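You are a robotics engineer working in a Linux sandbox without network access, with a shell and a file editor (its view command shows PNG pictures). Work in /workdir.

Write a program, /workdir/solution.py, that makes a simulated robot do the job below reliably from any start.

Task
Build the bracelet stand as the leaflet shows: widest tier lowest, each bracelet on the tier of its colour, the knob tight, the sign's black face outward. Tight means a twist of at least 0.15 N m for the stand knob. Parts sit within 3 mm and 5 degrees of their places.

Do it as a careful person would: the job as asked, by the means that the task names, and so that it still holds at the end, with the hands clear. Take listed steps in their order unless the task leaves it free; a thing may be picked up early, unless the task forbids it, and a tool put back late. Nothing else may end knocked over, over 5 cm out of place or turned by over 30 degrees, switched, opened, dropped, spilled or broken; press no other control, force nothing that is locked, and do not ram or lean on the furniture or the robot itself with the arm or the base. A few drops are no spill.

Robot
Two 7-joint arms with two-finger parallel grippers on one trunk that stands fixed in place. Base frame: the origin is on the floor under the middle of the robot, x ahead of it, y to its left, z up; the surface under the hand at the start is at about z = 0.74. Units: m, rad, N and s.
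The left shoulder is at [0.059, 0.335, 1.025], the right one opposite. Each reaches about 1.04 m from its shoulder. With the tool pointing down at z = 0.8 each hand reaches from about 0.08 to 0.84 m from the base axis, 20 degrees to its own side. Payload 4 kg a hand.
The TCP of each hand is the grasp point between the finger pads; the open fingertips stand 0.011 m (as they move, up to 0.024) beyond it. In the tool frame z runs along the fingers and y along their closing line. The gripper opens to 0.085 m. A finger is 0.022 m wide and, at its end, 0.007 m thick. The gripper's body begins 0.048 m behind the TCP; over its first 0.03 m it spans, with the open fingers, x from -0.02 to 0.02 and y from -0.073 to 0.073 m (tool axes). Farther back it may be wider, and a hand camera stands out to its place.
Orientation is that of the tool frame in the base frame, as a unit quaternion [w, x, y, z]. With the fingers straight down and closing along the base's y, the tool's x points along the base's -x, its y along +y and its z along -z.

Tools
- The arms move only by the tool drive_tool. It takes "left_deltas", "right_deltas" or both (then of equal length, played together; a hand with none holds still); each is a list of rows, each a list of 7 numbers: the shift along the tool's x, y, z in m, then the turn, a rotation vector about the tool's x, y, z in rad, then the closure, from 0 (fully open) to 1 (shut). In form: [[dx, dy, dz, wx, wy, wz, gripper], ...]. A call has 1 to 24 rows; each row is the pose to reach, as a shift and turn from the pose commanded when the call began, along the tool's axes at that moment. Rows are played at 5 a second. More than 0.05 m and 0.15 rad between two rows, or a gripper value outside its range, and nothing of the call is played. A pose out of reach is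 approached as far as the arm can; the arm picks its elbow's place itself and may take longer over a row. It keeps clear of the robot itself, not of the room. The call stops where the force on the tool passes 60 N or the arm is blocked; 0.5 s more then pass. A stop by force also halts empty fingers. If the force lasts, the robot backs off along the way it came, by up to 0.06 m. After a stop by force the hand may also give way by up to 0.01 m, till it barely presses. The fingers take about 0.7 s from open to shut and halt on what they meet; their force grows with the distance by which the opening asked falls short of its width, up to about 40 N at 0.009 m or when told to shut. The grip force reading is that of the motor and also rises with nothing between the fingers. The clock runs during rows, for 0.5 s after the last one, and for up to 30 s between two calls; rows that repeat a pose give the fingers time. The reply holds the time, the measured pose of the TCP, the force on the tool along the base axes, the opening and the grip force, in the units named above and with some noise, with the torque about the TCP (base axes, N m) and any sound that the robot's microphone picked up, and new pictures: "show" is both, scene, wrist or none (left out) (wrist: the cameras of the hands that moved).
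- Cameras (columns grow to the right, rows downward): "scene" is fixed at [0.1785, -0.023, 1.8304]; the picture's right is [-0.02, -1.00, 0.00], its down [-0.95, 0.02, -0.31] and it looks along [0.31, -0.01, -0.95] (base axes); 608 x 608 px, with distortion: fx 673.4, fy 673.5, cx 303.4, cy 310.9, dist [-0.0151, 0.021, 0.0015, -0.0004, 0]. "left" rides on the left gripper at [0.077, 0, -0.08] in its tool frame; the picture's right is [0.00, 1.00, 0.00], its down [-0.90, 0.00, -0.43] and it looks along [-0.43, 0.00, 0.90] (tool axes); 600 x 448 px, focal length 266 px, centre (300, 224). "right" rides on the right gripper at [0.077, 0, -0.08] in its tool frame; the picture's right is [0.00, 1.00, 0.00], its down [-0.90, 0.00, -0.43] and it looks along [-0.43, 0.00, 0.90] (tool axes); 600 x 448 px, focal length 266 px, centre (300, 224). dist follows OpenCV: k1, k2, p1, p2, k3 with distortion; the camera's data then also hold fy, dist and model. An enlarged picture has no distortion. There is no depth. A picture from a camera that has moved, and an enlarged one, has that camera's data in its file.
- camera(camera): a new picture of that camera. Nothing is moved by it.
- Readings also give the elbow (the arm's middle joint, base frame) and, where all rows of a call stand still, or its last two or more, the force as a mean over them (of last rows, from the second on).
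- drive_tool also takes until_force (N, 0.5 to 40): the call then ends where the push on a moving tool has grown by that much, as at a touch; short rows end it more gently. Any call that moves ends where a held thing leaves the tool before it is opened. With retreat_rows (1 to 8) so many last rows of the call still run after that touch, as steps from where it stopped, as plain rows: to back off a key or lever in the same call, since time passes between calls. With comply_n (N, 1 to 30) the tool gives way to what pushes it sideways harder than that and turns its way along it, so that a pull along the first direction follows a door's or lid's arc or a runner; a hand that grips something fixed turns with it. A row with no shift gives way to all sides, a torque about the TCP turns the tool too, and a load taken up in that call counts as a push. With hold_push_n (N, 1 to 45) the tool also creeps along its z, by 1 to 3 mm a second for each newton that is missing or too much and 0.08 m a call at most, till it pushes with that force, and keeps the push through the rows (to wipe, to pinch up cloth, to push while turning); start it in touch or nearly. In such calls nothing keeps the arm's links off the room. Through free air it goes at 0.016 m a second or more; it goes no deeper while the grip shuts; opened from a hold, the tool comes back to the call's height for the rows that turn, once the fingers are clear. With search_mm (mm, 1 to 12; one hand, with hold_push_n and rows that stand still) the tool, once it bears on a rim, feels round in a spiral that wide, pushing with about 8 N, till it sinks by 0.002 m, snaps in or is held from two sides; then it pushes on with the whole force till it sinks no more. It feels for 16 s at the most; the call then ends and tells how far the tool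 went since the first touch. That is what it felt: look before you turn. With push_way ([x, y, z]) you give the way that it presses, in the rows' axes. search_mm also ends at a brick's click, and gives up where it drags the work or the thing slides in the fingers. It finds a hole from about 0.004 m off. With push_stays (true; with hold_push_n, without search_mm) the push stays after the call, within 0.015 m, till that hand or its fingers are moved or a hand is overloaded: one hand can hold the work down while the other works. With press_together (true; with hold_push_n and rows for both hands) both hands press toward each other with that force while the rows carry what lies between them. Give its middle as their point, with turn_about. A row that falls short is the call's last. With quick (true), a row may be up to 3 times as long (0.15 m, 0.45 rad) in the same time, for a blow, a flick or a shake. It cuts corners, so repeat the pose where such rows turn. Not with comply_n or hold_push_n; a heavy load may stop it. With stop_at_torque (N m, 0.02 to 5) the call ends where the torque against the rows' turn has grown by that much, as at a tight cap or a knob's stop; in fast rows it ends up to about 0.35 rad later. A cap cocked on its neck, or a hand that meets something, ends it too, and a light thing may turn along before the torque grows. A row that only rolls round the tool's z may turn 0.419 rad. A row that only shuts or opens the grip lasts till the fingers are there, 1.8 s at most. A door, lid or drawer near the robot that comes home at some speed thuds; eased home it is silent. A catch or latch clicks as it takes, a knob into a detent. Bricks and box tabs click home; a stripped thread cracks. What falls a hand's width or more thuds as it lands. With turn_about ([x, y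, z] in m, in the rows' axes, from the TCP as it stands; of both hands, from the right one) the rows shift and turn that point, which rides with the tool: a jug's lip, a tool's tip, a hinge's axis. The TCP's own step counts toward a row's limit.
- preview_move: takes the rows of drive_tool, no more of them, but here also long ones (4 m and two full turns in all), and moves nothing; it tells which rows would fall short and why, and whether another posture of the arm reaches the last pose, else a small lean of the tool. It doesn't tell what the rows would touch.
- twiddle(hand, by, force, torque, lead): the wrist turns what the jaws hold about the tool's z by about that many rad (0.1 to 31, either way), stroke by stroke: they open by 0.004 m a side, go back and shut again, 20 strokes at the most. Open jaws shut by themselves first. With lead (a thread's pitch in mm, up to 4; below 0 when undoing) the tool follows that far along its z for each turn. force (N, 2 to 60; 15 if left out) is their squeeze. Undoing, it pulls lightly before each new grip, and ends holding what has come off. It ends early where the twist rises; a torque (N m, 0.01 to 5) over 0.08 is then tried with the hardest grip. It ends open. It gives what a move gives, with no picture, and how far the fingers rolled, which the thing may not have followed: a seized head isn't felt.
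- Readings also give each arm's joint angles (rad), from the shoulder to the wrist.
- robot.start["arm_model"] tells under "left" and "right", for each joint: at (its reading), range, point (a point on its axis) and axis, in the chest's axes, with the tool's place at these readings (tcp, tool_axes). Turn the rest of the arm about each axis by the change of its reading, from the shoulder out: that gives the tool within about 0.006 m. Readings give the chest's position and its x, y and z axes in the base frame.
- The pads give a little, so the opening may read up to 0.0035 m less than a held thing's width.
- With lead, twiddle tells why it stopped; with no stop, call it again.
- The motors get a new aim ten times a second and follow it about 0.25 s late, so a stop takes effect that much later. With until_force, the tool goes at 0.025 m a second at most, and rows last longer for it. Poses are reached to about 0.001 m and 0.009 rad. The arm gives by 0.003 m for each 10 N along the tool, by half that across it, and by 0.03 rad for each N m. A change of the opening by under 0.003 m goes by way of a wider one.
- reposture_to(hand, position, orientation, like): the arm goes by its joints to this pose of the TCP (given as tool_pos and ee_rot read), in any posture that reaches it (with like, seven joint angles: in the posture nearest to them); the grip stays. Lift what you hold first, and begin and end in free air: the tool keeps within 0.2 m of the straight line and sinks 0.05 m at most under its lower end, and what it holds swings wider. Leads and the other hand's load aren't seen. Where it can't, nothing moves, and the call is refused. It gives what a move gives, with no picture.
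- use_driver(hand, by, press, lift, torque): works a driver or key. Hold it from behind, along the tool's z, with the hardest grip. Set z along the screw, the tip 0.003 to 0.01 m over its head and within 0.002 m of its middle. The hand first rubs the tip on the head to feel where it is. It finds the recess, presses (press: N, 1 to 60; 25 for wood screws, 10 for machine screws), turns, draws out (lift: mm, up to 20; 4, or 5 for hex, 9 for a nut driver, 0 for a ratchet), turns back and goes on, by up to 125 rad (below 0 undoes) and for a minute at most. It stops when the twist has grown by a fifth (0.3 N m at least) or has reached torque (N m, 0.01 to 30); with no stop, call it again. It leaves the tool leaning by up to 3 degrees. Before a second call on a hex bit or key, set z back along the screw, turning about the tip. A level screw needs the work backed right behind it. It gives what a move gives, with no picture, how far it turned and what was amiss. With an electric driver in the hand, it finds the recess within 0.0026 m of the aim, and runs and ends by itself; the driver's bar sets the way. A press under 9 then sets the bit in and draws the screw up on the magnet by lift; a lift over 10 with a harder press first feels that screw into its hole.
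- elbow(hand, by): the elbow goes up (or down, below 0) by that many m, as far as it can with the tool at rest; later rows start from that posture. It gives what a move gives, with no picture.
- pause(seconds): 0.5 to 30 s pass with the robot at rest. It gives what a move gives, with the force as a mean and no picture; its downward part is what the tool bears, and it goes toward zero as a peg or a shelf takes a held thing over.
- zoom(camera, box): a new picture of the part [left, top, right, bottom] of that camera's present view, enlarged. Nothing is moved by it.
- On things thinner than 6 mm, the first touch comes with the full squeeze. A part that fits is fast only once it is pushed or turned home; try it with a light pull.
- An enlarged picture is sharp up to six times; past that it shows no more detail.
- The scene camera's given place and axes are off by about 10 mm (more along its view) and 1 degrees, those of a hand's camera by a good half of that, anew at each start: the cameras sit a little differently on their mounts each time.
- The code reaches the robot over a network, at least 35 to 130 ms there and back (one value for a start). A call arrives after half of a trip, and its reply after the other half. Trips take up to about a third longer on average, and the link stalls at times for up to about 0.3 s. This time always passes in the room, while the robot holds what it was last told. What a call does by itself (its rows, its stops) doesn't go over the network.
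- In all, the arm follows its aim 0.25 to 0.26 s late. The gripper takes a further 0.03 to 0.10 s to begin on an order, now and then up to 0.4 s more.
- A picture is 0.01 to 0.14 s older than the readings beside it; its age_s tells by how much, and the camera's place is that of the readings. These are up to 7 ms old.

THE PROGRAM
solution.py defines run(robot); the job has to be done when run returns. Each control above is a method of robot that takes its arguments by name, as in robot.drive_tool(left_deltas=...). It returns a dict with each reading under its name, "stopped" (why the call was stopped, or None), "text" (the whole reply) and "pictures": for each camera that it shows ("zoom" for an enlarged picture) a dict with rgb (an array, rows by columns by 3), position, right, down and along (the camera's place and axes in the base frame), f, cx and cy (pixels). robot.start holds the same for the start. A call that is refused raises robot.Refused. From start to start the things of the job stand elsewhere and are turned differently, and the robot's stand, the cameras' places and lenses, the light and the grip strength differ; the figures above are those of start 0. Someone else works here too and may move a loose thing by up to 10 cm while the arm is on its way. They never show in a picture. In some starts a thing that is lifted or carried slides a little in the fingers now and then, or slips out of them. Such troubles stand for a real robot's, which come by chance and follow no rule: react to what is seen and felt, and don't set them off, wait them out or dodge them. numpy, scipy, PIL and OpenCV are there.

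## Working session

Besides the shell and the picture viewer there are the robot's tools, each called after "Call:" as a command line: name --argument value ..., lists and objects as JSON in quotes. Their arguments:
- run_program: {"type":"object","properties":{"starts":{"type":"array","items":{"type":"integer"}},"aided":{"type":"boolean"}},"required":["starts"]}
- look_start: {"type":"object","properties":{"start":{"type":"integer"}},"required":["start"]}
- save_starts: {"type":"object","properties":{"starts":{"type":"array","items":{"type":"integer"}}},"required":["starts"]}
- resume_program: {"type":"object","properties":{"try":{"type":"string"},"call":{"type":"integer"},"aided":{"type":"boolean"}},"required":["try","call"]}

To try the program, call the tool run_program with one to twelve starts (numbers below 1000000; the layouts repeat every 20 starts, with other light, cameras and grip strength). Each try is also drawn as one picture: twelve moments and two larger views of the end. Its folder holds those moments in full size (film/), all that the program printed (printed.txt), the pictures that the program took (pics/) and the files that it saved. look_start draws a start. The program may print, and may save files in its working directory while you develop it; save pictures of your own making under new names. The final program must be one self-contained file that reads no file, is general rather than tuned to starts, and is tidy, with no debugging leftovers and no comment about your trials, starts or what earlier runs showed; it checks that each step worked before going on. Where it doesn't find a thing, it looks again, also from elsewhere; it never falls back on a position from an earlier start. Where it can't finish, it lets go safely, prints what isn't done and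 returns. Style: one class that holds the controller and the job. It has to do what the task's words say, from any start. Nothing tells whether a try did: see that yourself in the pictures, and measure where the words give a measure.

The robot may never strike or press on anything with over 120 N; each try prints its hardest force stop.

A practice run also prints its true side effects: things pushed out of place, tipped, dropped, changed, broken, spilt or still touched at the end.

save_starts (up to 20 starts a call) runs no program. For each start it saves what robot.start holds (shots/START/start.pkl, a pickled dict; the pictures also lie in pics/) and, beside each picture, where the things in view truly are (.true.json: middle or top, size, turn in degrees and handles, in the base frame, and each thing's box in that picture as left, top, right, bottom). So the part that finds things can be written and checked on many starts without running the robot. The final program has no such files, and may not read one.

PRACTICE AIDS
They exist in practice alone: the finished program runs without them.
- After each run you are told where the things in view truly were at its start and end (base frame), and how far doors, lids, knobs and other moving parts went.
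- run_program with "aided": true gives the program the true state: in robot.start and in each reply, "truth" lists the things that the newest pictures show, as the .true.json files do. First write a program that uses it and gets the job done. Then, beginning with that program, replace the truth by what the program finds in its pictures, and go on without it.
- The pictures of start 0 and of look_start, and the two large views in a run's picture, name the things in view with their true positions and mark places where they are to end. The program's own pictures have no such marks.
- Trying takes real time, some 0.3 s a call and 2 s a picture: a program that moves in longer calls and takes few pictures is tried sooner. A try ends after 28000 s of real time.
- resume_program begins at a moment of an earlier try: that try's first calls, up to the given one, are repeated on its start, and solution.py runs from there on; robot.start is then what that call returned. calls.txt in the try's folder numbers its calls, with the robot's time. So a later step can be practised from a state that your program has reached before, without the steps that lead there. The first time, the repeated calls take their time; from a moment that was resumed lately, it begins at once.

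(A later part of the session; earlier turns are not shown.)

View /workdir/pics/end033.png

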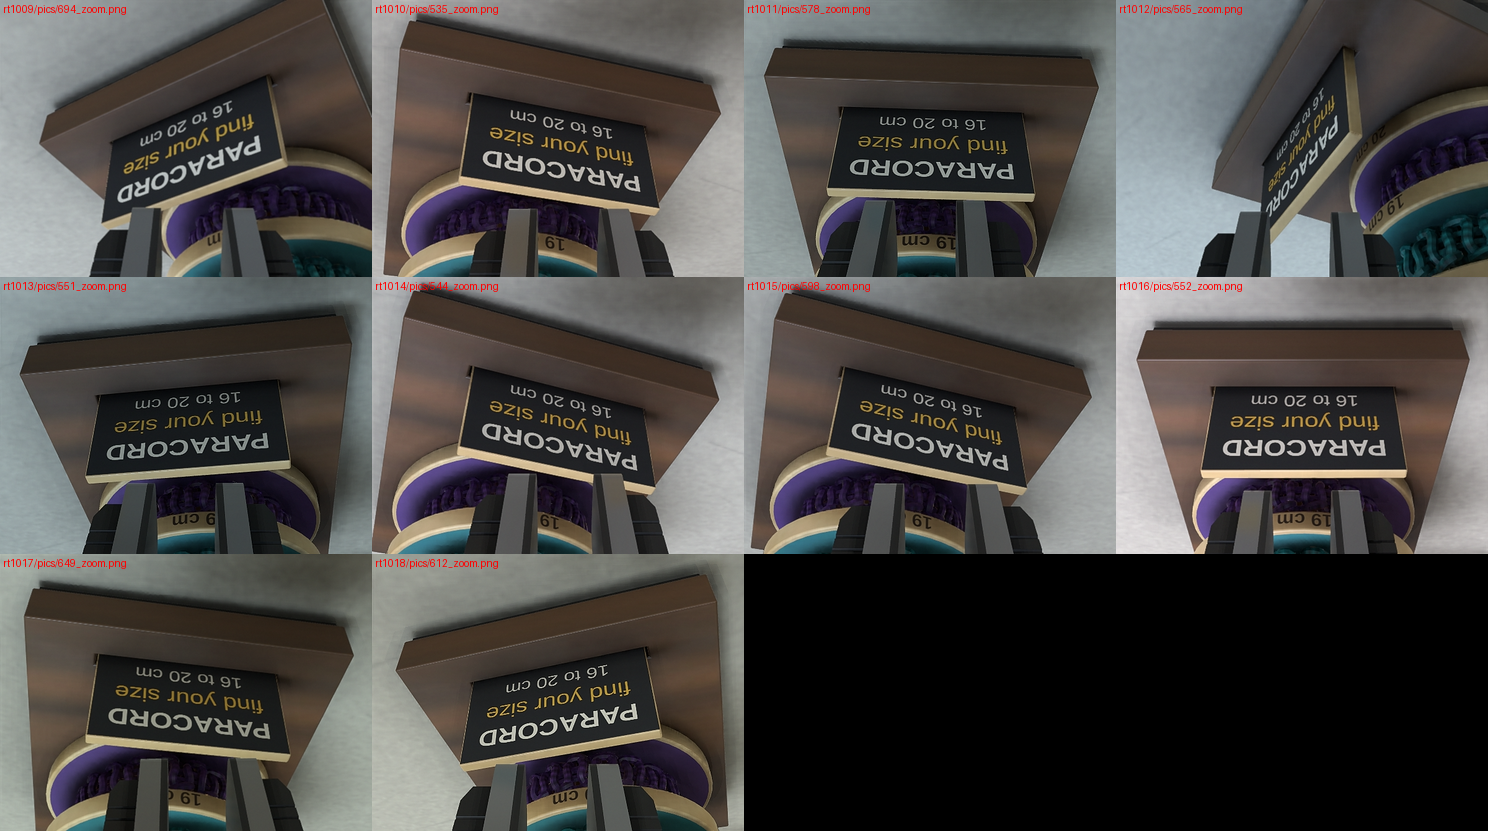

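```bash
cd /workdir && wc -l src/*.py && sed -n 1,420p src/60_job.py
```

```text
   120 src/10_geometry.py
    98 src/20_shapes.py
   152 src/30_parts.py
   361 src/40_vision.py
   119 src/45_fallen.py
   282 src/50_plan.py
   792 src/60_job.py
   129 src/90_dev.py
  2053 total
# ---------------------------------------------------------------- the job

TABLE_MIDDLE = np.array([0.52, -0.03])
FOUND = 0.4                               # the least score of a find that counts
ATTEMPTS = 10
TROUBLES = (RuntimeError, ValueError)     # a step that went amiss, or a picture that gave nothing to compute with
HOVER = 0.045
KNOB_RANGE = 0.4                          # from the base; a brass nut that lies farther off is no part of the stand
KNOB_TORQUE, KNOB_PITCH = 0.25, 1.25      # N m, mm
KNOB_START_TURN = 1.5
PEG_PLAY = 2.35 * DEG                     # how far a tier turns either way on its peg
SIGN_TILT = 8 * DEG
# Where the knob's hole is felt for, round the middle of the stud.
FEELERS = [np.zeros(3)] + [turn(UP * angle * DEG)[0] * radius * MM for first, radius in ((0, 1.5), (30, 2.8))
                           for angle in first + np.array((0, 180, 60, 240, 120, 300))]
# Yaw and tilt in degrees, distance, and the slopes at which a tier is off the camera's axis.
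CALIBRATION_VIEWS = ((0, -25, 0.3, 0.6, 0.1), (0, 0, 0.2, -0.6, -0.25), (60, 20, 0.3, -0.6, -0.25),
                     (120, -25, 0.3, -0.6, 0.1), (120, 20, 0.22, 0.6, -0.4), (180, -25, 0.2, 0, -0.1),
                     (180, 20, 0.25, -0.6, -0.4))


class StandBuilder:
    """The controller of both arms, what is known of the table, and the steps of the job.

    A step that finds something amiss raises RuntimeError, and the part is begun anew.
    """

    def __init__(self, robot):
        self.robot, self.readings = robot, dict(robot.start)
        self.commanded = {hand: self.tool(hand) for hand in HANDS}
        self.opening = dict.fromkeys(HANDS, FULL_OPENING)
        self.mount = {camera: inverse(self.carrier(camera)) @ picture_frame(picture)
                      for camera, picture in robot.start["pictures"].items()}
        self.table_z, self.doubt, self.clutter = 0.74, 0.04, np.zeros((0, 3))
        self.held, self.earlier_views = None, []
        self.inland = np.zeros(MAP_SHAPE)     # how far each spot lies within the area on which things stood at first
        self.overhead = self.mount["scene"][2, 2] < -0.85      # whether the scene camera looks down on the table
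        self.failures, self.chance = dict.fromkeys(HANDS, 0), np.random.default_rng(0)
        self.base, self.holder, self.leaflet = make_base(), make_holder(), make_leaflet()
        self.disc, self.knob, self.sign = make_disc(), make_knob(), make_sign()
        self.tiers, self.bracelets = ([make(level) for level in range(5)] for make in (make_tier, make_bracelet))
        self.steps = [part for pair in zip(self.tiers, self.bracelets) for part in pair]
        self.steps += [self.disc, self.knob, self.sign]
        self.things = [self.leaflet, self.base, *self.tiers, self.holder, self.sign, self.disc,
                       *self.bracelets, self.knob]

    # ------------------------------------------------------------ moving

    def call(self, control, **arguments):
        try:
            reply = getattr(self.robot, control)(**arguments)
        except self.robot.Refused as refusal:
            raise RuntimeError(f"{control} was refused ({refusal})") from refusal
        self.readings.update(reply)
        return reply

    def tool(self, hand):
        w, x, y, z = self.readings[f"{hand}_ee_rot"]
        return pose(self.readings[f"{hand}_tool_pos"], Rotation.from_quat([x, y, z, w]).as_matrix())

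    def width(self, hand):
        return self.readings[f"{hand}_grip_width"]

    def above(self, hand, goal):
        return self.tool(hand)[2, 3] - goal[2, 3]

    def play(self, hand, poses, **options):
        """Drives through these poses; gives why the hand stopped short, or None."""
        rows = in_rows([self.commanded[hand], *poses])
        closure, pressing = float(1 - self.opening[hand] / FULL_OPENING), "hold_push_n" in options
        if pressing:
            options["push_way"] = (-self.tool(hand)[2, :3]).tolist()
        while rows:
            batch = rows[:ROWS_A_CALL]
            deltas = [[*difference(self.commanded[hand], row).tolist(), closure] for row in batch]
            stopped = self.call("drive_tool", **{f"{hand}_deltas": deltas}, **options)["stopped"]
            off = np.linalg.norm(difference(self.tool(hand), batch[-1]).reshape(2, 3), axis=1)
            self.commanded[hand] = self.tool(hand) if stopped or pressing or any(off > (4.5 * MM, 0.04)) else batch[-1]
            if self.held:
                self.follow(hand)
            if stopped:
                return stopped
            rows = in_rows([self.commanded[hand], *rows[ROWS_A_CALL:]])
        return None

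    def follow(self, hand):
        """Keeps up the pose of the held part, as long as the fingers have it."""
        if self.width(hand) < 0.95 * self.held.width - 3.5 * MM:
            self.held.part.lost, self.held = True, None
            raise RuntimeError("it slipped out of the fingers")
        self.held.part.pose = self.tool(hand) @ self.held.local

    def move(self, hand, *poses):
        """Drives through free air."""
        stopped = self.play(hand, poses)
        if stopped or np.abs(difference(self.tool(hand), poses[-1]) * np.repeat((1, 0.2), 3)).max() > 0.02:
            raise RuntimeError(f"the {hand} hand fell short ({stopped})")

    def rise(self, hand, height):
        self.move(hand, shifted(self.commanded[hand], UP * height))

    def creep(self, hand, goal, force, row):
        """Goes to a pose in short rows, or till it touches; tells whether it touched."""
        start = self.commanded[hand]
        steps = np.linspace(0, difference(start, goal), int(apart(start, goal) / row) + 2)[1:]
        return bool(self.play(hand, [nudged(start, step) for step in steps], until_force=force))

    def lower(self, hand, depth, force, row=4 * MM):
        return self.creep(hand, shifted(self.commanded[hand], -UP * depth), force, row)

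    def spin(self, hand, centre, angle, row, **options):
        """Turns the tool about the upright through centre."""
        angles = np.linspace(0, angle, int(abs(angle) / row) + 2)[1:]
        start = shifted(self.commanded[hand], -centre)
        return self.play(hand, [upright(centre, a) @ start for a in angles], **options)

    def settle(self, hand, goal, tolerance, point=(0, 0, 0)):
        """Takes out what the arm's friction leaves between the tool and its goal, as seen at a point of the tool."""
        for _ in range(8):
            error, off = difference(self.tool(hand), goal), place(goal - self.tool(hand), point)
            if np.hypot(*off[:2]) < tolerance and abs(off[2]) < 2 * MM and np.linalg.norm(error[3:]) < 0.012:
                break
            self.move(hand, *[nudged(self.commanded[hand], error)] * 2)

    def touch_down(self, hand, start, depth, point):
        """Goes exactly to start, and from there down by depth or till it touches; gives how far it sank."""
        self.move(hand, shifted(self.commanded[hand], UP * max(-self.above(hand, start), 0)), start)
        self.settle(hand, start, 0.4 * MM, point)
        self.lower(hand, depth, 3, 1.2 * MM)
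        return -self.above(hand, start)

    def grip(self, hand, opening):
        self.opening[hand] = np.clip(opening, 0, FULL_OPENING)
        self.play(hand, [self.commanded[hand]])

    def others(self, *without):
        """The things whose poses are known, but for these."""
        names = [thing.name for thing in without]
        return [thing for thing in self.things if thing.pose is not None and thing.name not in names]

    def heights(self, *without):
        clouds = [place(thing.pose, thing.cloud) for thing in self.others(*without)]
        heights = height_map(np.vstack([TRUNK_CLOUD, self.clutter, *clouds]))
        return widened(heights, self.doubt) if self.doubt else heights

    def travel(self, hand, goal):
        """Goes to a pose over whatever stands in the way."""
        body, carried = hand_cloud(self.opening[hand]), []
        if self.held:
            body, carried = np.vstack([body, place(self.held.local, self.held.part.cloud)]), [self.held.part]
        heights = widened(np.maximum(self.heights(*carried), self.table_z + 0.02), 0.027)
        self.move(hand, *route(hand, self.commanded[hand], goal, body, heights))

    def parked(self, hand):
        return apart(self.commanded[hand], rest_pose(hand)) == 0

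    def park(self, hand):
        """Goes up, and from there to the posture in which the scene camera sees past the arm."""
        if not self.parked(hand):
            goal, here = rest_pose(hand), self.commanded[hand]
            high = shifted(here, UP * max(goal[2, 3] - here[2, 3], 0))
            if self.play(hand, [high]):       # a part that has just slipped out stops the first move
                self.play(hand, [high])
            rotation = np.roll(Rotation.from_matrix(goal[:3, :3]).as_quat(), 1).tolist()
            try:
                self.call("reposture_to", hand=hand, position=goal[:3, 3].tolist(), orientation=rotation,
                          like=REST_JOINTS)
            except RuntimeError:
                self.travel(hand, goal)
            self.commanded[hand], self.opening[hand] = goal, FULL_OPENING

    def stand_back(self):
        """Frees the hands and takes them clear of the table."""
        if self.held:
            self.put_down(self.held.hand, self.held.part)
        for hand in HANDS:
            self.park(hand)

    # ------------------------------------------------------------ seeing

    def carrier(self, camera):
        return self.tool(camera) if camera in HANDS else np.eye(4)

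    def look(self, camera):
        self.call("pause", seconds=0.5)
        picture = self.call("camera", camera=camera)["pictures"][camera]
        fingers = [(finger_solids(self.width(camera)), self.tool(camera))] if camera in HANDS else []
        return make_view(picture, self.carrier(camera) @ self.mount[camera], fingers)

    def closer(self, hand, view, part):
        """An enlarged picture of a part, from where the hand has just taken this view."""
        spot, size = place(part.pose, part.cloud.mean(0)), np.array(view.rgb.shape[1::-1])
        radius = (1.25 * part.radius + (0.025 if part.lost else 0.008)) * pixels_per_metre(view, spot)
        half = size / size[1] * np.clip(radius, size[1] / 12, size[1] / 2)
        middle = np.clip(project(view, spot), half, size - half)
        window = np.round([*(middle - half), *(middle + half)]).astype(int).tolist()
        picture = self.call("zoom", camera=hand, box=window)["pictures"]["zoom"]
        return self.past(make_view(picture, view.camera, view.covers), part)

    def past(self, view, target):
        """The view, told of the things that may hide the target."""
        near = [thing for thing in self.others(target) if apart(thing.pose, target.pose) < 0.3
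                and thing.pose[2, 3] + thing.cloud[:, 2].max() > target.pose[2, 3] + 0.012]
        return changed(view, covers=view.covers + [(thing.solids, thing.pose) for thing in near])

    def overlook(self, hand, again=False):
        """A view from high over this hand's half of the table; when looking again, from a little farther out."""
        spot = TABLE_MIDDLE + (-0.03, 0.32 * SIDE[hand] - 0.02)
        spot += again * self.chance.uniform((-0.03, 0.02), (0.03, 0.07)) * (1, SIDE[hand])
        self.travel(hand, aimed(np.r_[spot, self.table_z], SIDE[hand] * np.pi / 2, -15 * DEG, 0.56))
        view = self.look(hand)
        self.park(hand)
        return view

    def survey(self):
        """Looks the table over from above, and with the hands' cameras again if something is missing."""
        views = [self.look("scene")] if self.overhead else [self.overlook(hand) for hand in HANDS]
        self.scan(views)
        if any(thing.pose is None for thing in self.things):
            self.scan([self.overlook(hand, again=True) for hand in HANDS])
        return views

    def scan(self, views):
        """Finds the loose things in these views; one that doesn't show keeps its place."""
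        tops = [top_view(view, np.r_[TABLE_MIDDLE, self.table_z + 0.012], 0.66, self.table_z) for view in views]
        for thing in self.things:
            if thing.lost:
                continue
            if not thing.mounted:
                self.find_on_table(tops, thing)
            for top in tops:
                hide(top, [(shown.solids, shown.pose) for shown in (self.stand() if thing is self.base else [thing])
                           if shown.pose is not None])
        self.clutter = np.vstack([clutter_of(top) for top in tops])

    def find_on_table(self, tops, thing):
        """Seeks a thing at and near its last place or, if it has none, wherever it may be."""
        if thing is self.sign:
            searches = []
            if thing.pose is None and self.holder.pose is not None:
                thing.pose = self.holder.pose @ SIGN_IN_HOLDER
        elif thing.pose is not None:
            searches = [] if thing is self.holder else [(thing.pose, 0.01), (thing.pose, 0.13, 2)]
        elif thing is self.leaflet:
            searches = [(pose((0.72, 0, self.table_z)), 0.3, 0.5)]
        elif thing is self.knob:
            searches = [] if self.base.pose is None else [(pose(self.base.pose[:3, 3]), KNOB_RANGE, 2)]
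        else:
            searches = [(pose((*TABLE_MIDDLE, self.table_z)), 0.6, 0.5)]
        for search in searches:
            score, found = highest(self.spot(top, thing, search) for top in tops)
            if score >= FOUND:
                if thing.pose is None or displacement(thing.cloud, found, thing.pose) > 7 * MM:
                    self.relocate(thing, found)
                break

    def spot(self, top, thing, search):
        """Finds a thing by its colours, and the glossy base by its edges too: (score, pose)."""
        score, found = find(top, thing, *search)
        if thing is self.base:
            view = self.past(top.view, changed(thing, pose=found))
            found, share = fit([view], thing, found, freedom(8, 8, 0.3, 0, 5), 9 * MM)
            score = max(score, (score + share) / 2)
        return score, found

    def stand(self):
        return [self.base] + [part for part in self.steps if part.mounted]

    def relocate(self, thing, frame):
        """Gives a thing its pose; what is mounted goes along with the base."""
        for part in self.stand()[1:] if thing is self.base else []:
            part.pose = frame @ inverse(thing.pose) @ part.pose
        thing.pose = frame

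    def search(self, view, part, free):
        """Fits a part in a hand's view, at its supposed pose or where its colours show near that: (pose, share)."""
        top = top_view(view, part.pose[:3, 3] + UP * 0.01, 0.25, self.table_z)
        starts = (find(top, part, part.pose, 0.115, 2)[1], part.pose)
        return max((fit([view], part, start, free, 6 * MM) for start in starts), key=lambda result: result[1])

    def calibration_poses(self, hand, tiers):
        """Tool poses that show one of these tiers from all round; another attempt gets others."""
        sets = np.array([[aimed(tier.pose[:3, 3], first + SIDE[hand] * yaw * DEG, tilt * DEG, *aim)
                          for yaw, tilt, *aim in CALIBRATION_VIEWS]
                         for tier in tiers for first in np.arange(0, 360, 20) * DEG])
        crowd, body = crowding(self.heights()), hand_cloud(FULL_OPENING)
        costs = posture(hand, sets).effort.sum(-1) + self.chance.random(len(sets))
        return sets[cheapest(costs, lambda i: sum(crowd(hand, body, tool) for tool in sets[i]))]

    def calibrate(self, hand):
        """Corrects the pose of a hand's camera from views of the tiers; gives those that it measured."""
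        self.survey()
        tiers = [tier for tier in self.tiers if tier.pose is not None]
        if not tiers:
            raise RuntimeError("no tier shows")
        sightings, felt = [], UP * FELT * MM
        for tool in self.calibration_poses(hand, tiers):
            self.travel(hand, tool)
            wide = self.look(hand)
            for index, tier in enumerate(tiers):
                if in_picture(wide, project(wide, tier.pose[:3, 3]), 0) and apart(wide.camera, tier.pose) < 0.42:
                    found, share = self.search(self.past(wide, tier), tier, freedom(20, 20, 10))
                    if share > 0.55:
                        sightings.append((wide, index, project(wide, found[:3, 3] + felt)))
                        tier.pose = pose((*found[:2, 3], self.table_z))
        self.park(hand)
        seen = {index for _, index, _ in sightings}
        if len(sightings) < len(seen) + 5:
            raise RuntimeError("too few of its views show the tiers")
        guesses = np.array([(*tier.pose[:2, 3], self.table_z) + felt for tier in tiers])
        loose = (0.05, 2 * MM if hand == HANDS[0] else 0.3 * MM)
        step, spots, errors = adjust_camera(sightings, guesses, loose, (4 * MM, 0.6 * DEG))
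        if errors.max() > 2:
            raise RuntimeError("its views of the tiers disagree")
        self.mount[hand], self.table_z = nudged(self.mount[hand], step), spots[0, 2] - felt[2]
        return [(tiers[index], spots[index]) for index in seen]

    def calibrate_scene(self, measured):
        """Corrects the scene camera's pose by tiers whose felts' middles are known."""
        self.forget(self.things)
        view = self.look("scene")
        self.scan([view])
        sightings = [(view, index, project(view, tier.pose[:3, 3] + UP * FELT * MM))
                     for index, (tier, _) in enumerate(measured) if tier.pose is not None]
        spots = np.array([spot for _, spot in measured])
        for loose in (15 * MM, MM):           # the first pass shows up a tier that has been moved since it was measured
            step, fitted, _ = adjust_camera(sightings, spots, (loose, 0.1 * MM), (0.015, DEG))
            off = np.linalg.norm(fitted - spots, axis=1)
            sightings = [sighting for sighting in sightings if off[sighting[1]] <= max(16 * MM, np.median(off))]
        self.mount["scene"] = nudged(self.mount["scene"], step)

    def forget(self, things):
        """Has these things sought anew all over the table; the sign is found by its holder."""
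        for thing in things + [self.holder] * (self.sign in things):
            thing.pose, thing.lost, thing.misses = None, False, []

    def viewpoint(self, hand, part, grasp, taken=()):
        """A tool pose near this grasp with a clear view of the part, unlike those taken; it varies after setbacks."""
        tools, costs = viewpoints(part)
        arm = posture(hand, tools)
        costs += arm.effort + 0.2 * np.abs(arm.roll - posture(hand, grasp).roll)
        costs += self.failures[hand] * self.chance.random(len(costs))
        costs += sum(4 * ramp(tools[:, :3, :3] @ CAMERA_AXIS @ view.camera[:3, 2], 0.55, 1) for view in taken)
        sight = CAMERA_PLACE + np.outer(np.arange(0, 0.19 if part.lost else 0.13, 0.005), CAMERA_AXIS)
        crowd, body = crowding(self.heights(*[part] * part.lost)), np.vstack([hand_cloud(self.opening[hand]), sight])
        return tools[cheapest(costs, lambda i: crowd(hand, body, tools[i]))]

    def measure(self, hand, part, grasp):
        """Looks at a part from near its grasp, and takes its pose from that."""
        self.travel(hand, self.viewpoint(hand, part, grasp))
        wide = self.look(hand)
        free = freedom(10, 10, 0.3, 0, 6 * (part is self.sign))
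        rough, _ = self.search(self.past(wide, part), part, free)
        view = self.closer(hand, wide, changed(part, pose=rough))
        found, share = fit([view], part, rough, free, 4 * MM)
        turn_of = {"tier": label_turn, "bracelet": knot_turn, "sign": face_turn}.get(part.kind)
        angle = turn_of(view, part, found) if turn_of else 0
        if share < part.least_share or angle is None:
            raise RuntimeError("it can't be measured where it was seen")
        part.pose = found @ upright((0, 0, 0), angle)
        if part is self.sign and angle:
            raise RuntimeError("it faces the other way")

    def measure_stand(self, hand, view, part):
        """Takes the stand's pose from its base, and from the topmost part that this one goes on."""
        stack = [other for other in (*self.tiers, self.disc) if other.mounted and part is not self.sign]
        guide, base_view = [self.base, *stack][-1], self.past(view, self.base)
        starts = [self.base.pose @ pose((x * MM, y * MM, 0)) for x, y in ((0, 0), (8, 8), (8, -8), (-8, 8), (-8, -8))]
        frame, share = max((fit([base_view], self.base, start, freedom(6, 6, 0.5, 0, 4), 6 * MM) for start in starts),
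                           key=lambda result: result[1] - 5 * apart(result[0], self.base.pose))
        if guide is not self.base:
            start = (frame if share > self.base.least_share else self.base.pose) @ guide.seat
            found, share = fit([self.past(view, guide)], guide, start, freedom(6, 6, 0.3), 4 * MM)
            frame = found @ inverse(guide.seat)
        if share < guide.least_share:
            raise RuntimeError("the stand isn't where it was")
        self.relocate(self.base, frame)

    def measure_held(self, hand, view):
        """Takes the held part's pose from the picture; of the knob it shows too little for more than a check."""
        part, tool = self.held.part, self.tool(hand)
        found, share = fit([view], part, part.pose, np.array([6 * MM, MM, 4 * MM, 0.3 * DEG, 4 * DEG, 0]), 5 * MM, tool)
        if share < part.least_share or (part is self.knob and apart(found, part.pose) > 3 * MM):
            raise RuntimeError("it doesn't sit in the fingers as it should")
        if part is not self.knob:
            part.pose, self.held.local = found, inverse(tool) @ found

    # ------------------------------------------------------------ recovering a lost part

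    def weighed(self, view, part, centre, reach, cell=CELL):
        """A top view with the evidence for a lost part's materials."""
        view = changed(view, covers=[*view.covers, (self.leaflet.solids, self.leaflet.pose)])
        return weigh(top_view(view, centre, reach, self.table_z, cell), part, self.others(part, self.leaflet))

    def look_round(self, part):
        """Views of a lost part from three sides, and enlarged ones."""
        hand = min(HANDS, key=lambda hand: self.failures[hand] // 3 - SIDE[hand] * part.pose[1, 3] / 0.2)
        views, zooms = [], []
        for _ in range(3):
            self.travel(hand, self.viewpoint(hand, part, self.commanded[hand], views))
            views.append(self.look(hand))
            zooms.append(self.closer(hand, views[-1], part))
        self.park(hand)
        return views, zooms

    def trace(self, part, overviews):
        """The spot on which a lost part most likely lies, by the views from above or a look round its last place."""
        heights, last = np.maximum(self.heights(part, self.leaflet), self.table_z), place(part.pose, part.middle)
        part.pose = centred(part, np.r_[last[:2], heights[map_cells(last)]])
        middle = np.r_[TABLE_MIDDLE, self.table_z + 0.012]
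        finds = [whereabouts(self.weighed(view, part, middle, 0.6), part, heights, self.inland, earlier)
                 for view, earlier in zip_longest(overviews, self.earlier_views)]
        if highest(finds)[0] < 0.2:
            middle = place(part.pose, part.middle)
            finds += [whereabouts(self.weighed(view, part, middle, 0.18), part, heights, self.inland)
                      for view in self.look_round(part)[0]]
        return highest(finds)[1]

    def examine(self, part, overviews):
        """Finds where and how a lost part lies."""
```

```bash
cd /workdir && sed -n 420,792p src/60_job.py
```

```text
        """Finds where and how a lost part lies."""
        clutter, self.clutter = self.clutter, self.clutter[:0]
        spot = self.trace(part, overviews)
        self.clutter = clutter[np.linalg.norm(clutter - spot, axis=1) > 0.09]
        part.misses.append(spot)
        guess = changed(part, pose=centred(part, spot))
        views, zooms = self.look_round(guess)
        cell = 0.7 * MM if part is self.knob else CELL
        tops = [self.weighed(view, part, spot + part.middle, 70 * cell, cell) for view in views]
        part.pose, part.misses = pose_of_lost(tops, zooms, guess, self.table_z), []
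        if self.standing(part):
            part.pose, part.lost = self.levelled(part), False

    def levelled(self, part):
        """A part's pose if it stood upright where it is: on the table or, the sign, in its holder."""
        spot = np.r_[place(part.pose, part.middle)[:2], self.table_z]
        level = upright(spot, yaw_of(part.pose))
        return level @ SIGN_IN_HOLDER if part is self.sign and apart(level, self.holder.pose) < 0.01 else level

    def standing(self, part):
        return displacement(part.cloud, part.pose, self.levelled(part)) < 6 * MM

    def threaded(self, part):
        return part is self.knob and apart(part.pose, self.base.pose @ part.seat) < part.entry

    def askew(self, part, frame):
        """How far the sign in this pose faces away from the front of the stand; other parts may face any way."""
        return abs(wrapped(yaw_of(frame) - yaw_of(self.base.pose))) * (part is self.sign)

    def ready(self, part):
        """Whether one grasp can take a part from where it is to its place."""
        return self.threaded(part) or (self.standing(part) and self.askew(part, part.pose) < 65 * DEG)

    # ------------------------------------------------------------ taking a part

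    def easiest(self, part, hands, grasps, places, cost_for):
        """The hand, the grasp and the index of the place with which a part is moved most easily.

        cost_for(hand, tools) gives what else the tool poses cost that put it down, by grasp and place.
        """
        takes, puts, costs = part.pose @ grasps, places[None] @ grasps[:, None], []
        bodies = [hand_cloud(room_for(width_of(part, grasp))) for grasp in grasps]
        levels = [ground_of(part, frame) + (2 if lean_of(frame) > TIPPED else -2) * MM
                  for frame in (part.pose, places[0])]
        at_take, at_put = (crowding(self.heights(part), level) for level in levels)
        for hand in hands:
            take, lift = (posture(hand, shifted(takes[:, None], UP * height)) for height in (0, 0.1))
            put = posture(hand, puts)
            rolls = np.abs(take.roll - put.roll) + np.abs(take.roll - posture(hand, self.commanded[hand]).roll)
            crowded = [[at_take(hand, body, tool) + self.failures[hand] * self.chance.uniform(0.5, 1.5)]
                       for body, tool in zip(bodies, takes)]
            effort = np.maximum(take.effort, lift.effort) + put.effort
            costs.append(effort + 0.1 * rolls + crowded + cost_for(hand, puts))
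        i, j, k = cheapest(np.array(costs), lambda i, j, k: at_put(hands[i], bodies[j], puts[j, k]))
        return hands[i], grasps[j], k

    def plan(self, part, hands):
        """The best hand, grasp (in the part's frame) and seat (in the base's) for taking a part to the stand."""
        grasps, grasp_costs = grasps_of(part)
        angles = np.arange(0, 360, 15)
        seats = np.array(turned(part.seat, angles))
        seat_costs = np.where(angles % (360 / part.repeats) == 0, 0, 8 if part.kind == "bracelet" else np.inf)

        def cost_for(hand, puts):
            threading = np.maximum(KNOB_START_TURN - posture(hand, puts).roll - 2.5, 0) * (part is self.knob)
            return posture(hand, vantage(part, puts)).effort + 3 * threading + grasp_costs[:, None] + seat_costs

        hand, grasp, seat = self.easiest(part, hands, grasps, self.base.pose @ seats, cost_for)
        return hand, grasp, seats[seat]

    def rests(self, part):
        """The poses in which a part can be left at a spot with room all round, and what each costs."""
        heights = self.heights(part)
        room, crowd = np.minimum(distance_to_edge(heights == 0), self.inland), crowding(heights)
        spots = np.mgrid[0.25:0.62:0.01, -0.4:0.4:0.01, self.table_z:self.table_z + 1].reshape(3, -1).T
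        merit = np.minimum(room[map_cells(spots)], 0.15) - 0.15 * np.linalg.norm(spots - part.pose[:3, 3], axis=1)
        rests = resting_poses(part, spots[np.argmax(merit)], yaw_of(self.base.pose) + np.arange(0, 360, 30) * DEG)
        return rests, np.array([righting_cost(rest, crowd) or 2 * self.askew(part, rest) for rest in rests])

    def plan_turning(self, part, hands):
        """The best hand and grasp for setting a part on the table the right way up and round, or nearer to that."""
        grasps, (rests, rest_costs) = turning_grasps(part), self.rests(part)
        costs = np.array([awkwardness(np.array([part.pose, *rests]) @ grasp, self.table_z) for grasp in grasps])
        return self.easiest(part, hands, grasps, rests, lambda *_: costs[:, :1] + costs[:, 1:] + rest_costs)

    def fetch(self, part, planner):
        """Grips a part, measuring it first if it stands on the table; gives what the planner found best."""
        hand, grasp, target = planner(part, HANDS)
        if self.standing(part):
            self.measure(hand, part, part.pose @ grasp)
            _, grasp, target = planner(part, [hand])
        self.pick(hand, part, grasp)
        return hand, grasp, target

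    def pick(self, hand, part, grasp):
        """Grips a measured part, after a look at whether it is still there."""
        goal, width = part.pose @ grasp, width_of(part, grasp)
        self.opening[hand] = room_for(width)
        self.travel(hand, shifted(goal, UP * HOVER))
        found, share = fit([self.past(self.look(hand), part)], part, part.pose, freedom(5, 5, 0.3), 3 * MM)
        if not part.lost and (share < 0.25 or apart(found, part.pose) > 3.5 * MM):
            raise RuntimeError("it has been moved")
        near = shifted(goal, UP * 0.022)
        touched = self.creep(hand, near, 8, 5 * MM)
        if not touched:
            self.settle(hand, near, np.clip((self.opening[hand] - width) / 8, 0.6 * MM, 1.5 * MM))
            touched = self.lower(hand, self.above(hand, goal), 8)
        if touched and self.above(hand, goal) > 3 * MM:
            raise RuntimeError("the fingers met something on their way down")
        self.grip(hand, width - 16 * MM)
        if abs(self.width(hand) - width + 1.2 * MM) > (7 if part.kind == "bracelet" else 3) * MM:
            self.let_go(hand, part)
            raise RuntimeError("the fingers didn't close on it")
        local = inverse(self.tool(hand)) @ part.pose
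        local[1, 3] = 0
        self.held = Record(hand=hand, part=part, local=local, width=self.width(hand))

    def let_go(self, hand, part):
        self.held = None
        self.grip(hand, room_for(self.width(hand)))
        self.rise(hand, HOVER + part.entry / 2)

    def put_down(self, hand, part):
        """Puts the held part on the table, upright if the hand can do that."""
        (rests, costs), grasp = self.rests(part), inverse(self.held.local)
        goals, crowd, body = rests @ grasp, crowding(self.heights(part)), hand_cloud(room_for(width_of(part, grasp)))
        costs += posture(hand, goals).effort + awkwardness(goals, self.table_z)
        goal = goals[cheapest(costs, lambda i: crowd(hand, body, goals[i]))]
        self.lower(hand, -0.025, 20)
        self.travel(hand, shifted(goal, UP * 0.025))
        self.lower(hand, 0.035, 4, 2.5 * MM)
        part.pose = part.pose if part.lost else self.levelled(part)
        self.let_go(hand, part)

    # ------------------------------------------------------------ setting a part in its place

    def placing(self, seat):
        """The tool pose that has the held part on this seat."""
        return self.base.pose @ seat @ inverse(self.held.local)

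    def set_down(self, hand, part, goal):
        """From over its goal, lowers a held tier, disc or bracelet; tells whether it got there."""
        near = shifted(goal, UP * (6 * MM if part.kind == "bracelet" else part.entry + 3.5 * MM))
        if not self.lower(hand, self.commanded[hand][2, 3] - near[2, 3], 5):
            self.settle(hand, near, 0.8 * MM)
            self.lower(hand, self.above(hand, goal) + 6 * MM, 5, 2.5 * MM)
        if part.kind == "bracelet":
            return self.above(hand, goal) < 5 * MM
        return self.above(hand, goal) < 3 * MM or self.work_in(hand, part, goal)

    def work_in(self, hand, part, goal):
        """Presses on a part that has stopped on its peg or stud, and turns it to and fro till it sinks."""
        for angle in (7, -14, 7):
            self.spin(hand, part.pose[:3, 3], angle * DEG, DEG, hold_push_n=12, stop_at_torque=0.15)
            if self.above(hand, goal) < part.entry - 4 * MM:
                break
        else:
            self.play(hand, [self.commanded[hand]] * 3, hold_push_n=10, search_mm=4)
        self.lower(hand, part.entry + 5 * MM, 5, 2.5 * MM)
        return self.above(hand, goal) < 3 * MM

    def untwist(self, hand, centre, count):
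        """Turns so many tiers from the clockwise end of their play to its middle, the lowest first."""
        for stroke in range(count):
            plays = (2 * (count - stroke) - 1) * (-1) ** stroke
            self.spin(hand, centre, plays * PEG_PLAY, 1.5 * DEG, stop_at_torque=0.12)

    def align(self, hand, tier):
        """Feels for the end of the stack's play, so as to leave this tier and those under it square with the base."""
        count = self.tiers.index(tier) + 1
        self.spin(hand, tier.pose[:3, 3], -(2 * count + 1) * PEG_PLAY, 0.7 * DEG, stop_at_torque=0.1)
        self.untwist(hand, tier.pose[:3, 3], count)

    def start_thread(self, hand, goal):
        """Feels for where the knob sinks deeper than with its rim on the stud, and gives it a first turn there."""
        over, hole = shifted(goal, UP * (self.knob.entry + 3.5 * MM)), self.held.local[:3, 3]
        on_rim = self.touch_down(hand, shifted(over, over[:3, 1] * 5.5 * MM), 0.012, hole)
        if not any(self.touch_down(hand, shifted(over, off), 0.012, hole) > on_rim + 1.7 * MM for off in FEELERS):
            return False
        self.held = None
        self.spin(hand, self.knob.pose[:3, 3], -KNOB_START_TURN, 0.115, hold_push_n=6)
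        self.lower(hand, 4 * MM, 3, 2 * MM)
        return True

    def square_up(self, hand):
        """Stands the sign on the base in front of the slot and grips it anew, so that it is level at a known height."""
        spot = pose(np.array([SLOT_X - 10, 0, BASE_TOP]) * MM)
        held, goal = self.held, self.placing(spot)
        self.move(hand, shifted(goal, UP * 0.035))
        self.lower(hand, 0.045, 3, 2 * MM)
        self.held = None
        self.grip(hand, 11 * MM)
        self.move(hand, shifted(self.commanded[hand], -UP * self.above(hand, goal)))
        self.grip(hand, 0)
        standing = self.tool(hand) @ held.local
        level = upright((*standing[:2, 3], (self.base.pose @ spot)[2, 3]), yaw_of(standing))
        self.held = changed(held, local=inverse(self.tool(hand)) @ level)

    def slot_in(self, hand, goal, depth):
        """Dips the sign's near corner into a slot, draws it to the slot's end, and levels the sign as it goes down."""
        home = goal @ self.held.local
        outward = home[:3, 1] * np.sign((goal - home)[:3, 3] @ home[:3, 1])
        corner = home[:3, 3] + outward * SIGN_SIZE[1] * MM / 2
        tilted = pose(corner, turn(np.cross(UP, outward) * SIGN_TILT)) @ shifted(goal, -corner)
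        starts = [shifted(tilted, UP * (depth + 4 * MM) + (across * home[:3, 0] - inward * outward) * MM)
                  for inward in (7, 16) for across in (0, 0.5, -0.5, 1, -1, 1.5, -1.5)]
        if not any(self.touch_down(hand, start, 9 * MM, place(inverse(goal), corner)) > 6.5 * MM for start in starts):
            return False
        self.creep(hand, shifted(self.commanded[hand], outward * 0.021), 4, 0.6 * MM)
        off = (self.tool(hand) - tilted)[:3, 3] * (1, 1, 0) + outward * 0.8 * MM
        self.creep(hand, shifted(goal, off - UP * 2 * MM), 5, 1.2 * MM)
        return self.above(hand, goal) < 2 * MM

    def insert(self, hand, part, seat):
        """Brings the held part to its seat, measuring both just before; the knob only onto its thread."""
        for _ in range(4):
            self.lower(hand, -0.025, 20)
            self.travel(hand, vantage(part, self.placing(seat)))
            view = self.look(hand)
            if part is self.sign:
                self.measure_stand(hand, view, part)
                self.square_up(hand)
                self.measure_stand(hand, self.look(hand), part)
                self.rise(hand, 6 * MM)
                done = self.slot_in(hand, self.placing(seat), part.entry)
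            else:
                self.measure_held(hand, view)
                self.measure_stand(hand, view, part)
                goal = self.placing(seat)
                self.move(hand, shifted(goal, UP * (part.entry + 0.018)))
                done = self.start_thread(hand, goal) if part is self.knob else self.set_down(hand, part, goal)
            if done:
                return
            self.rise(hand, part.entry)
        raise RuntimeError("it won't go into its place")

    def tighten(self, hand):
        """Screws the knob down and takes out the twist that this leaves in the tiers; tells whether it is tight."""
        self.held, self.knob.pose = None, self.base.pose @ self.knob.seat
        self.grip(hand, self.knob.width + 12 * MM)
        pads = self.knob.pose[:3, 3] + UP * 17 * MM
        self.settle(hand, grasp_at(pads, attitude(tool_yaw(self.tool(hand))), self.knob.width), 0.8 * MM)
        for _ in range(5):
            stopped = self.call("twiddle", hand=hand, by=31, lead=KNOB_PITCH, torque=KNOB_TORQUE)["stopped"]
            self.commanded[hand] = self.tool(hand)
            if stopped:
                break
        if "twist" not in (stopped or ""):
            return False
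        self.grip(hand, self.knob.width - 6 * MM)
        self.untwist(hand, self.tool(hand)[:3, 3], len(self.tiers))
        return True

    def inspect(self, hand, part, seat, grasp):
        """Measures a part that has been let go; gives how far it is off its seat, as a share of what is allowed."""
        if part is self.sign:
            part.pose = self.base.pose @ seat
        if part.kind in ("bracelet", "sign"):
            self.travel(hand, self.viewpoint(hand, part, part.pose @ grasp))
        elif part is not self.knob:
            self.travel(hand, vantage(part, part.pose @ grasp))
        view = self.look(hand)
        if part is self.sign:
            self.measure_stand(hand, view, part)
            part.pose = self.base.pose @ seat
        view = self.past(view, part) if part.kind in ("tier", "disc") else self.closer(hand, view, part)
        free = {"sign": (0.5, 1, 6, 3), "knob": (1.5, 1.5, 5), "bracelet": (5, 5, 1, 1)}.get(part.kind, (5, 5, 5, 3))
        found, share = fit([view], part, part.pose, freedom(*free), 5 * MM)
        if share < part.least_share:
            raise RuntimeError("it doesn't show in its place")
        turn_of = {"bracelet": partial(knot_turn, most=30 * DEG), "sign": face_turn}.get(part.kind)
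        angle = turn_of(view, part, found) if turn_of else None
        part.pose = found @ upright((0, 0, 0), angle or 0)
        off = difference(self.base.pose @ seat, part.pose)
        aside = (8 if part.kind in ("tier", "disc") else 3) * MM      # these get so low only on their peg or stud
        twist = 0 if angle is None else abs(off[5])
        return max(np.hypot(*off[:2]) / aside, abs(off[2]) / (3.5 * MM), twist / (5 * DEG))

    def correct(self, hand, bracelet, seat, grasp):
        """Sets a bracelet that lies a little off its seat right."""
        self.pick(hand, bracelet, grasp)
        self.move(hand, shifted(self.tool(hand), UP * 8 * MM), shifted(self.placing(seat), UP * 8 * MM))
        self.set_down(hand, bracelet, self.placing(seat))
        self.let_go(hand, bracelet)

    def handle(self, part):
        """Takes a part to its place, and checks that it sits there."""
        hand, grasp, seat = self.fetch(part, self.plan)
        if not self.threaded(part):
            self.insert(hand, part, seat)
        if part.kind == "tier":
            self.align(hand, part)
        loose = part is self.knob and not self.tighten(hand)
        self.let_go(hand, part)
        off = self.inspect(hand, part, seat, grasp)
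        for _ in range(3):
            if part.kind == "bracelet" and off > 0.6:
                self.correct(hand, part, seat, grasp)
                off = self.inspect(hand, part, seat, grasp)
        if loose or off > 1:
            raise RuntimeError("it isn't tight" if loose else "it sits off its place")
        part.mounted, part.lost = True, False
        self.base.dots = masked(self.base.dots, place(seat, part.dots.points))

    def locate(self, part):
        """Looks the table over, and makes sure of where a part is; after a second setback it counts as lost."""
        overviews = self.survey()
        for thing in (self.leaflet, self.base, self.holder):
            if thing.pose is None:
                raise RuntimeError(f"the {thing.name} is nowhere to be seen")
        part.lost |= part.pose is None or part.setbacks > 1
        if part.pose is None:
            part.pose = self.base.pose @ part.seat
        if part.lost:
            self.examine(part, overviews)
        else:
            self.earlier_views = overviews

    def stage(self, part):
        """Finds a part and, if need be, sets it on the table so that it is ready to be taken to the stand."""
        for _ in range(5):
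            self.locate(part)
            if self.ready(part):
                return
            self.fetch(part, self.plan_turning)
            self.stand_back()
        raise RuntimeError("it won't stand the right way")

    def mount_part(self, part):
        """One attempt at a part; after every fourth setback it is sought afresh."""
        try:
            self.stage(part)
            self.handle(part)
        except TROUBLES:
            part.setbacks += 1
            for hand in HANDS:
                self.failures[hand] += not self.parked(hand)
            if not self.held and part.setbacks % 4 == 0:
                self.forget([part])
            raise
        self.failures = dict.fromkeys(HANDS, 0)

    def retried(self, name, step, *arguments):
        for _ in range(ATTEMPTS):
            try:
                self.stand_back()
                return step(*arguments)
            except TROUBLES as trouble:
                print(f"{name}: {trouble}")
        raise RuntimeError(f"gave up on the {name}")

    def prepare(self):
        measured = [tier for hand in HANDS for tier in self.retried(f"{hand} camera", self.calibrate, hand)]
        if self.overhead:
            self.calibrate_scene(measured)
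        points = np.vstack([place(thing.pose, thing.cloud) for thing in self.others()])
        self.inland, self.doubt = depth_within(points[points[:, 2] < self.table_z + 0.02]), 0
        self.forget(self.things)

    def build(self):
        try:
            self.prepare()
            for part in self.steps:
                self.retried(part.name, self.mount_part, part)
            print("The stand is built.")
        except TROUBLES as trouble:
            print(f"Stopped: {trouble}. Not done:", ", ".join(part.name for part in self.steps if not part.mounted))
        with suppress(*TROUBLES):
            self.stand_back()


def run(robot):
    StandBuilder(robot).build()
```

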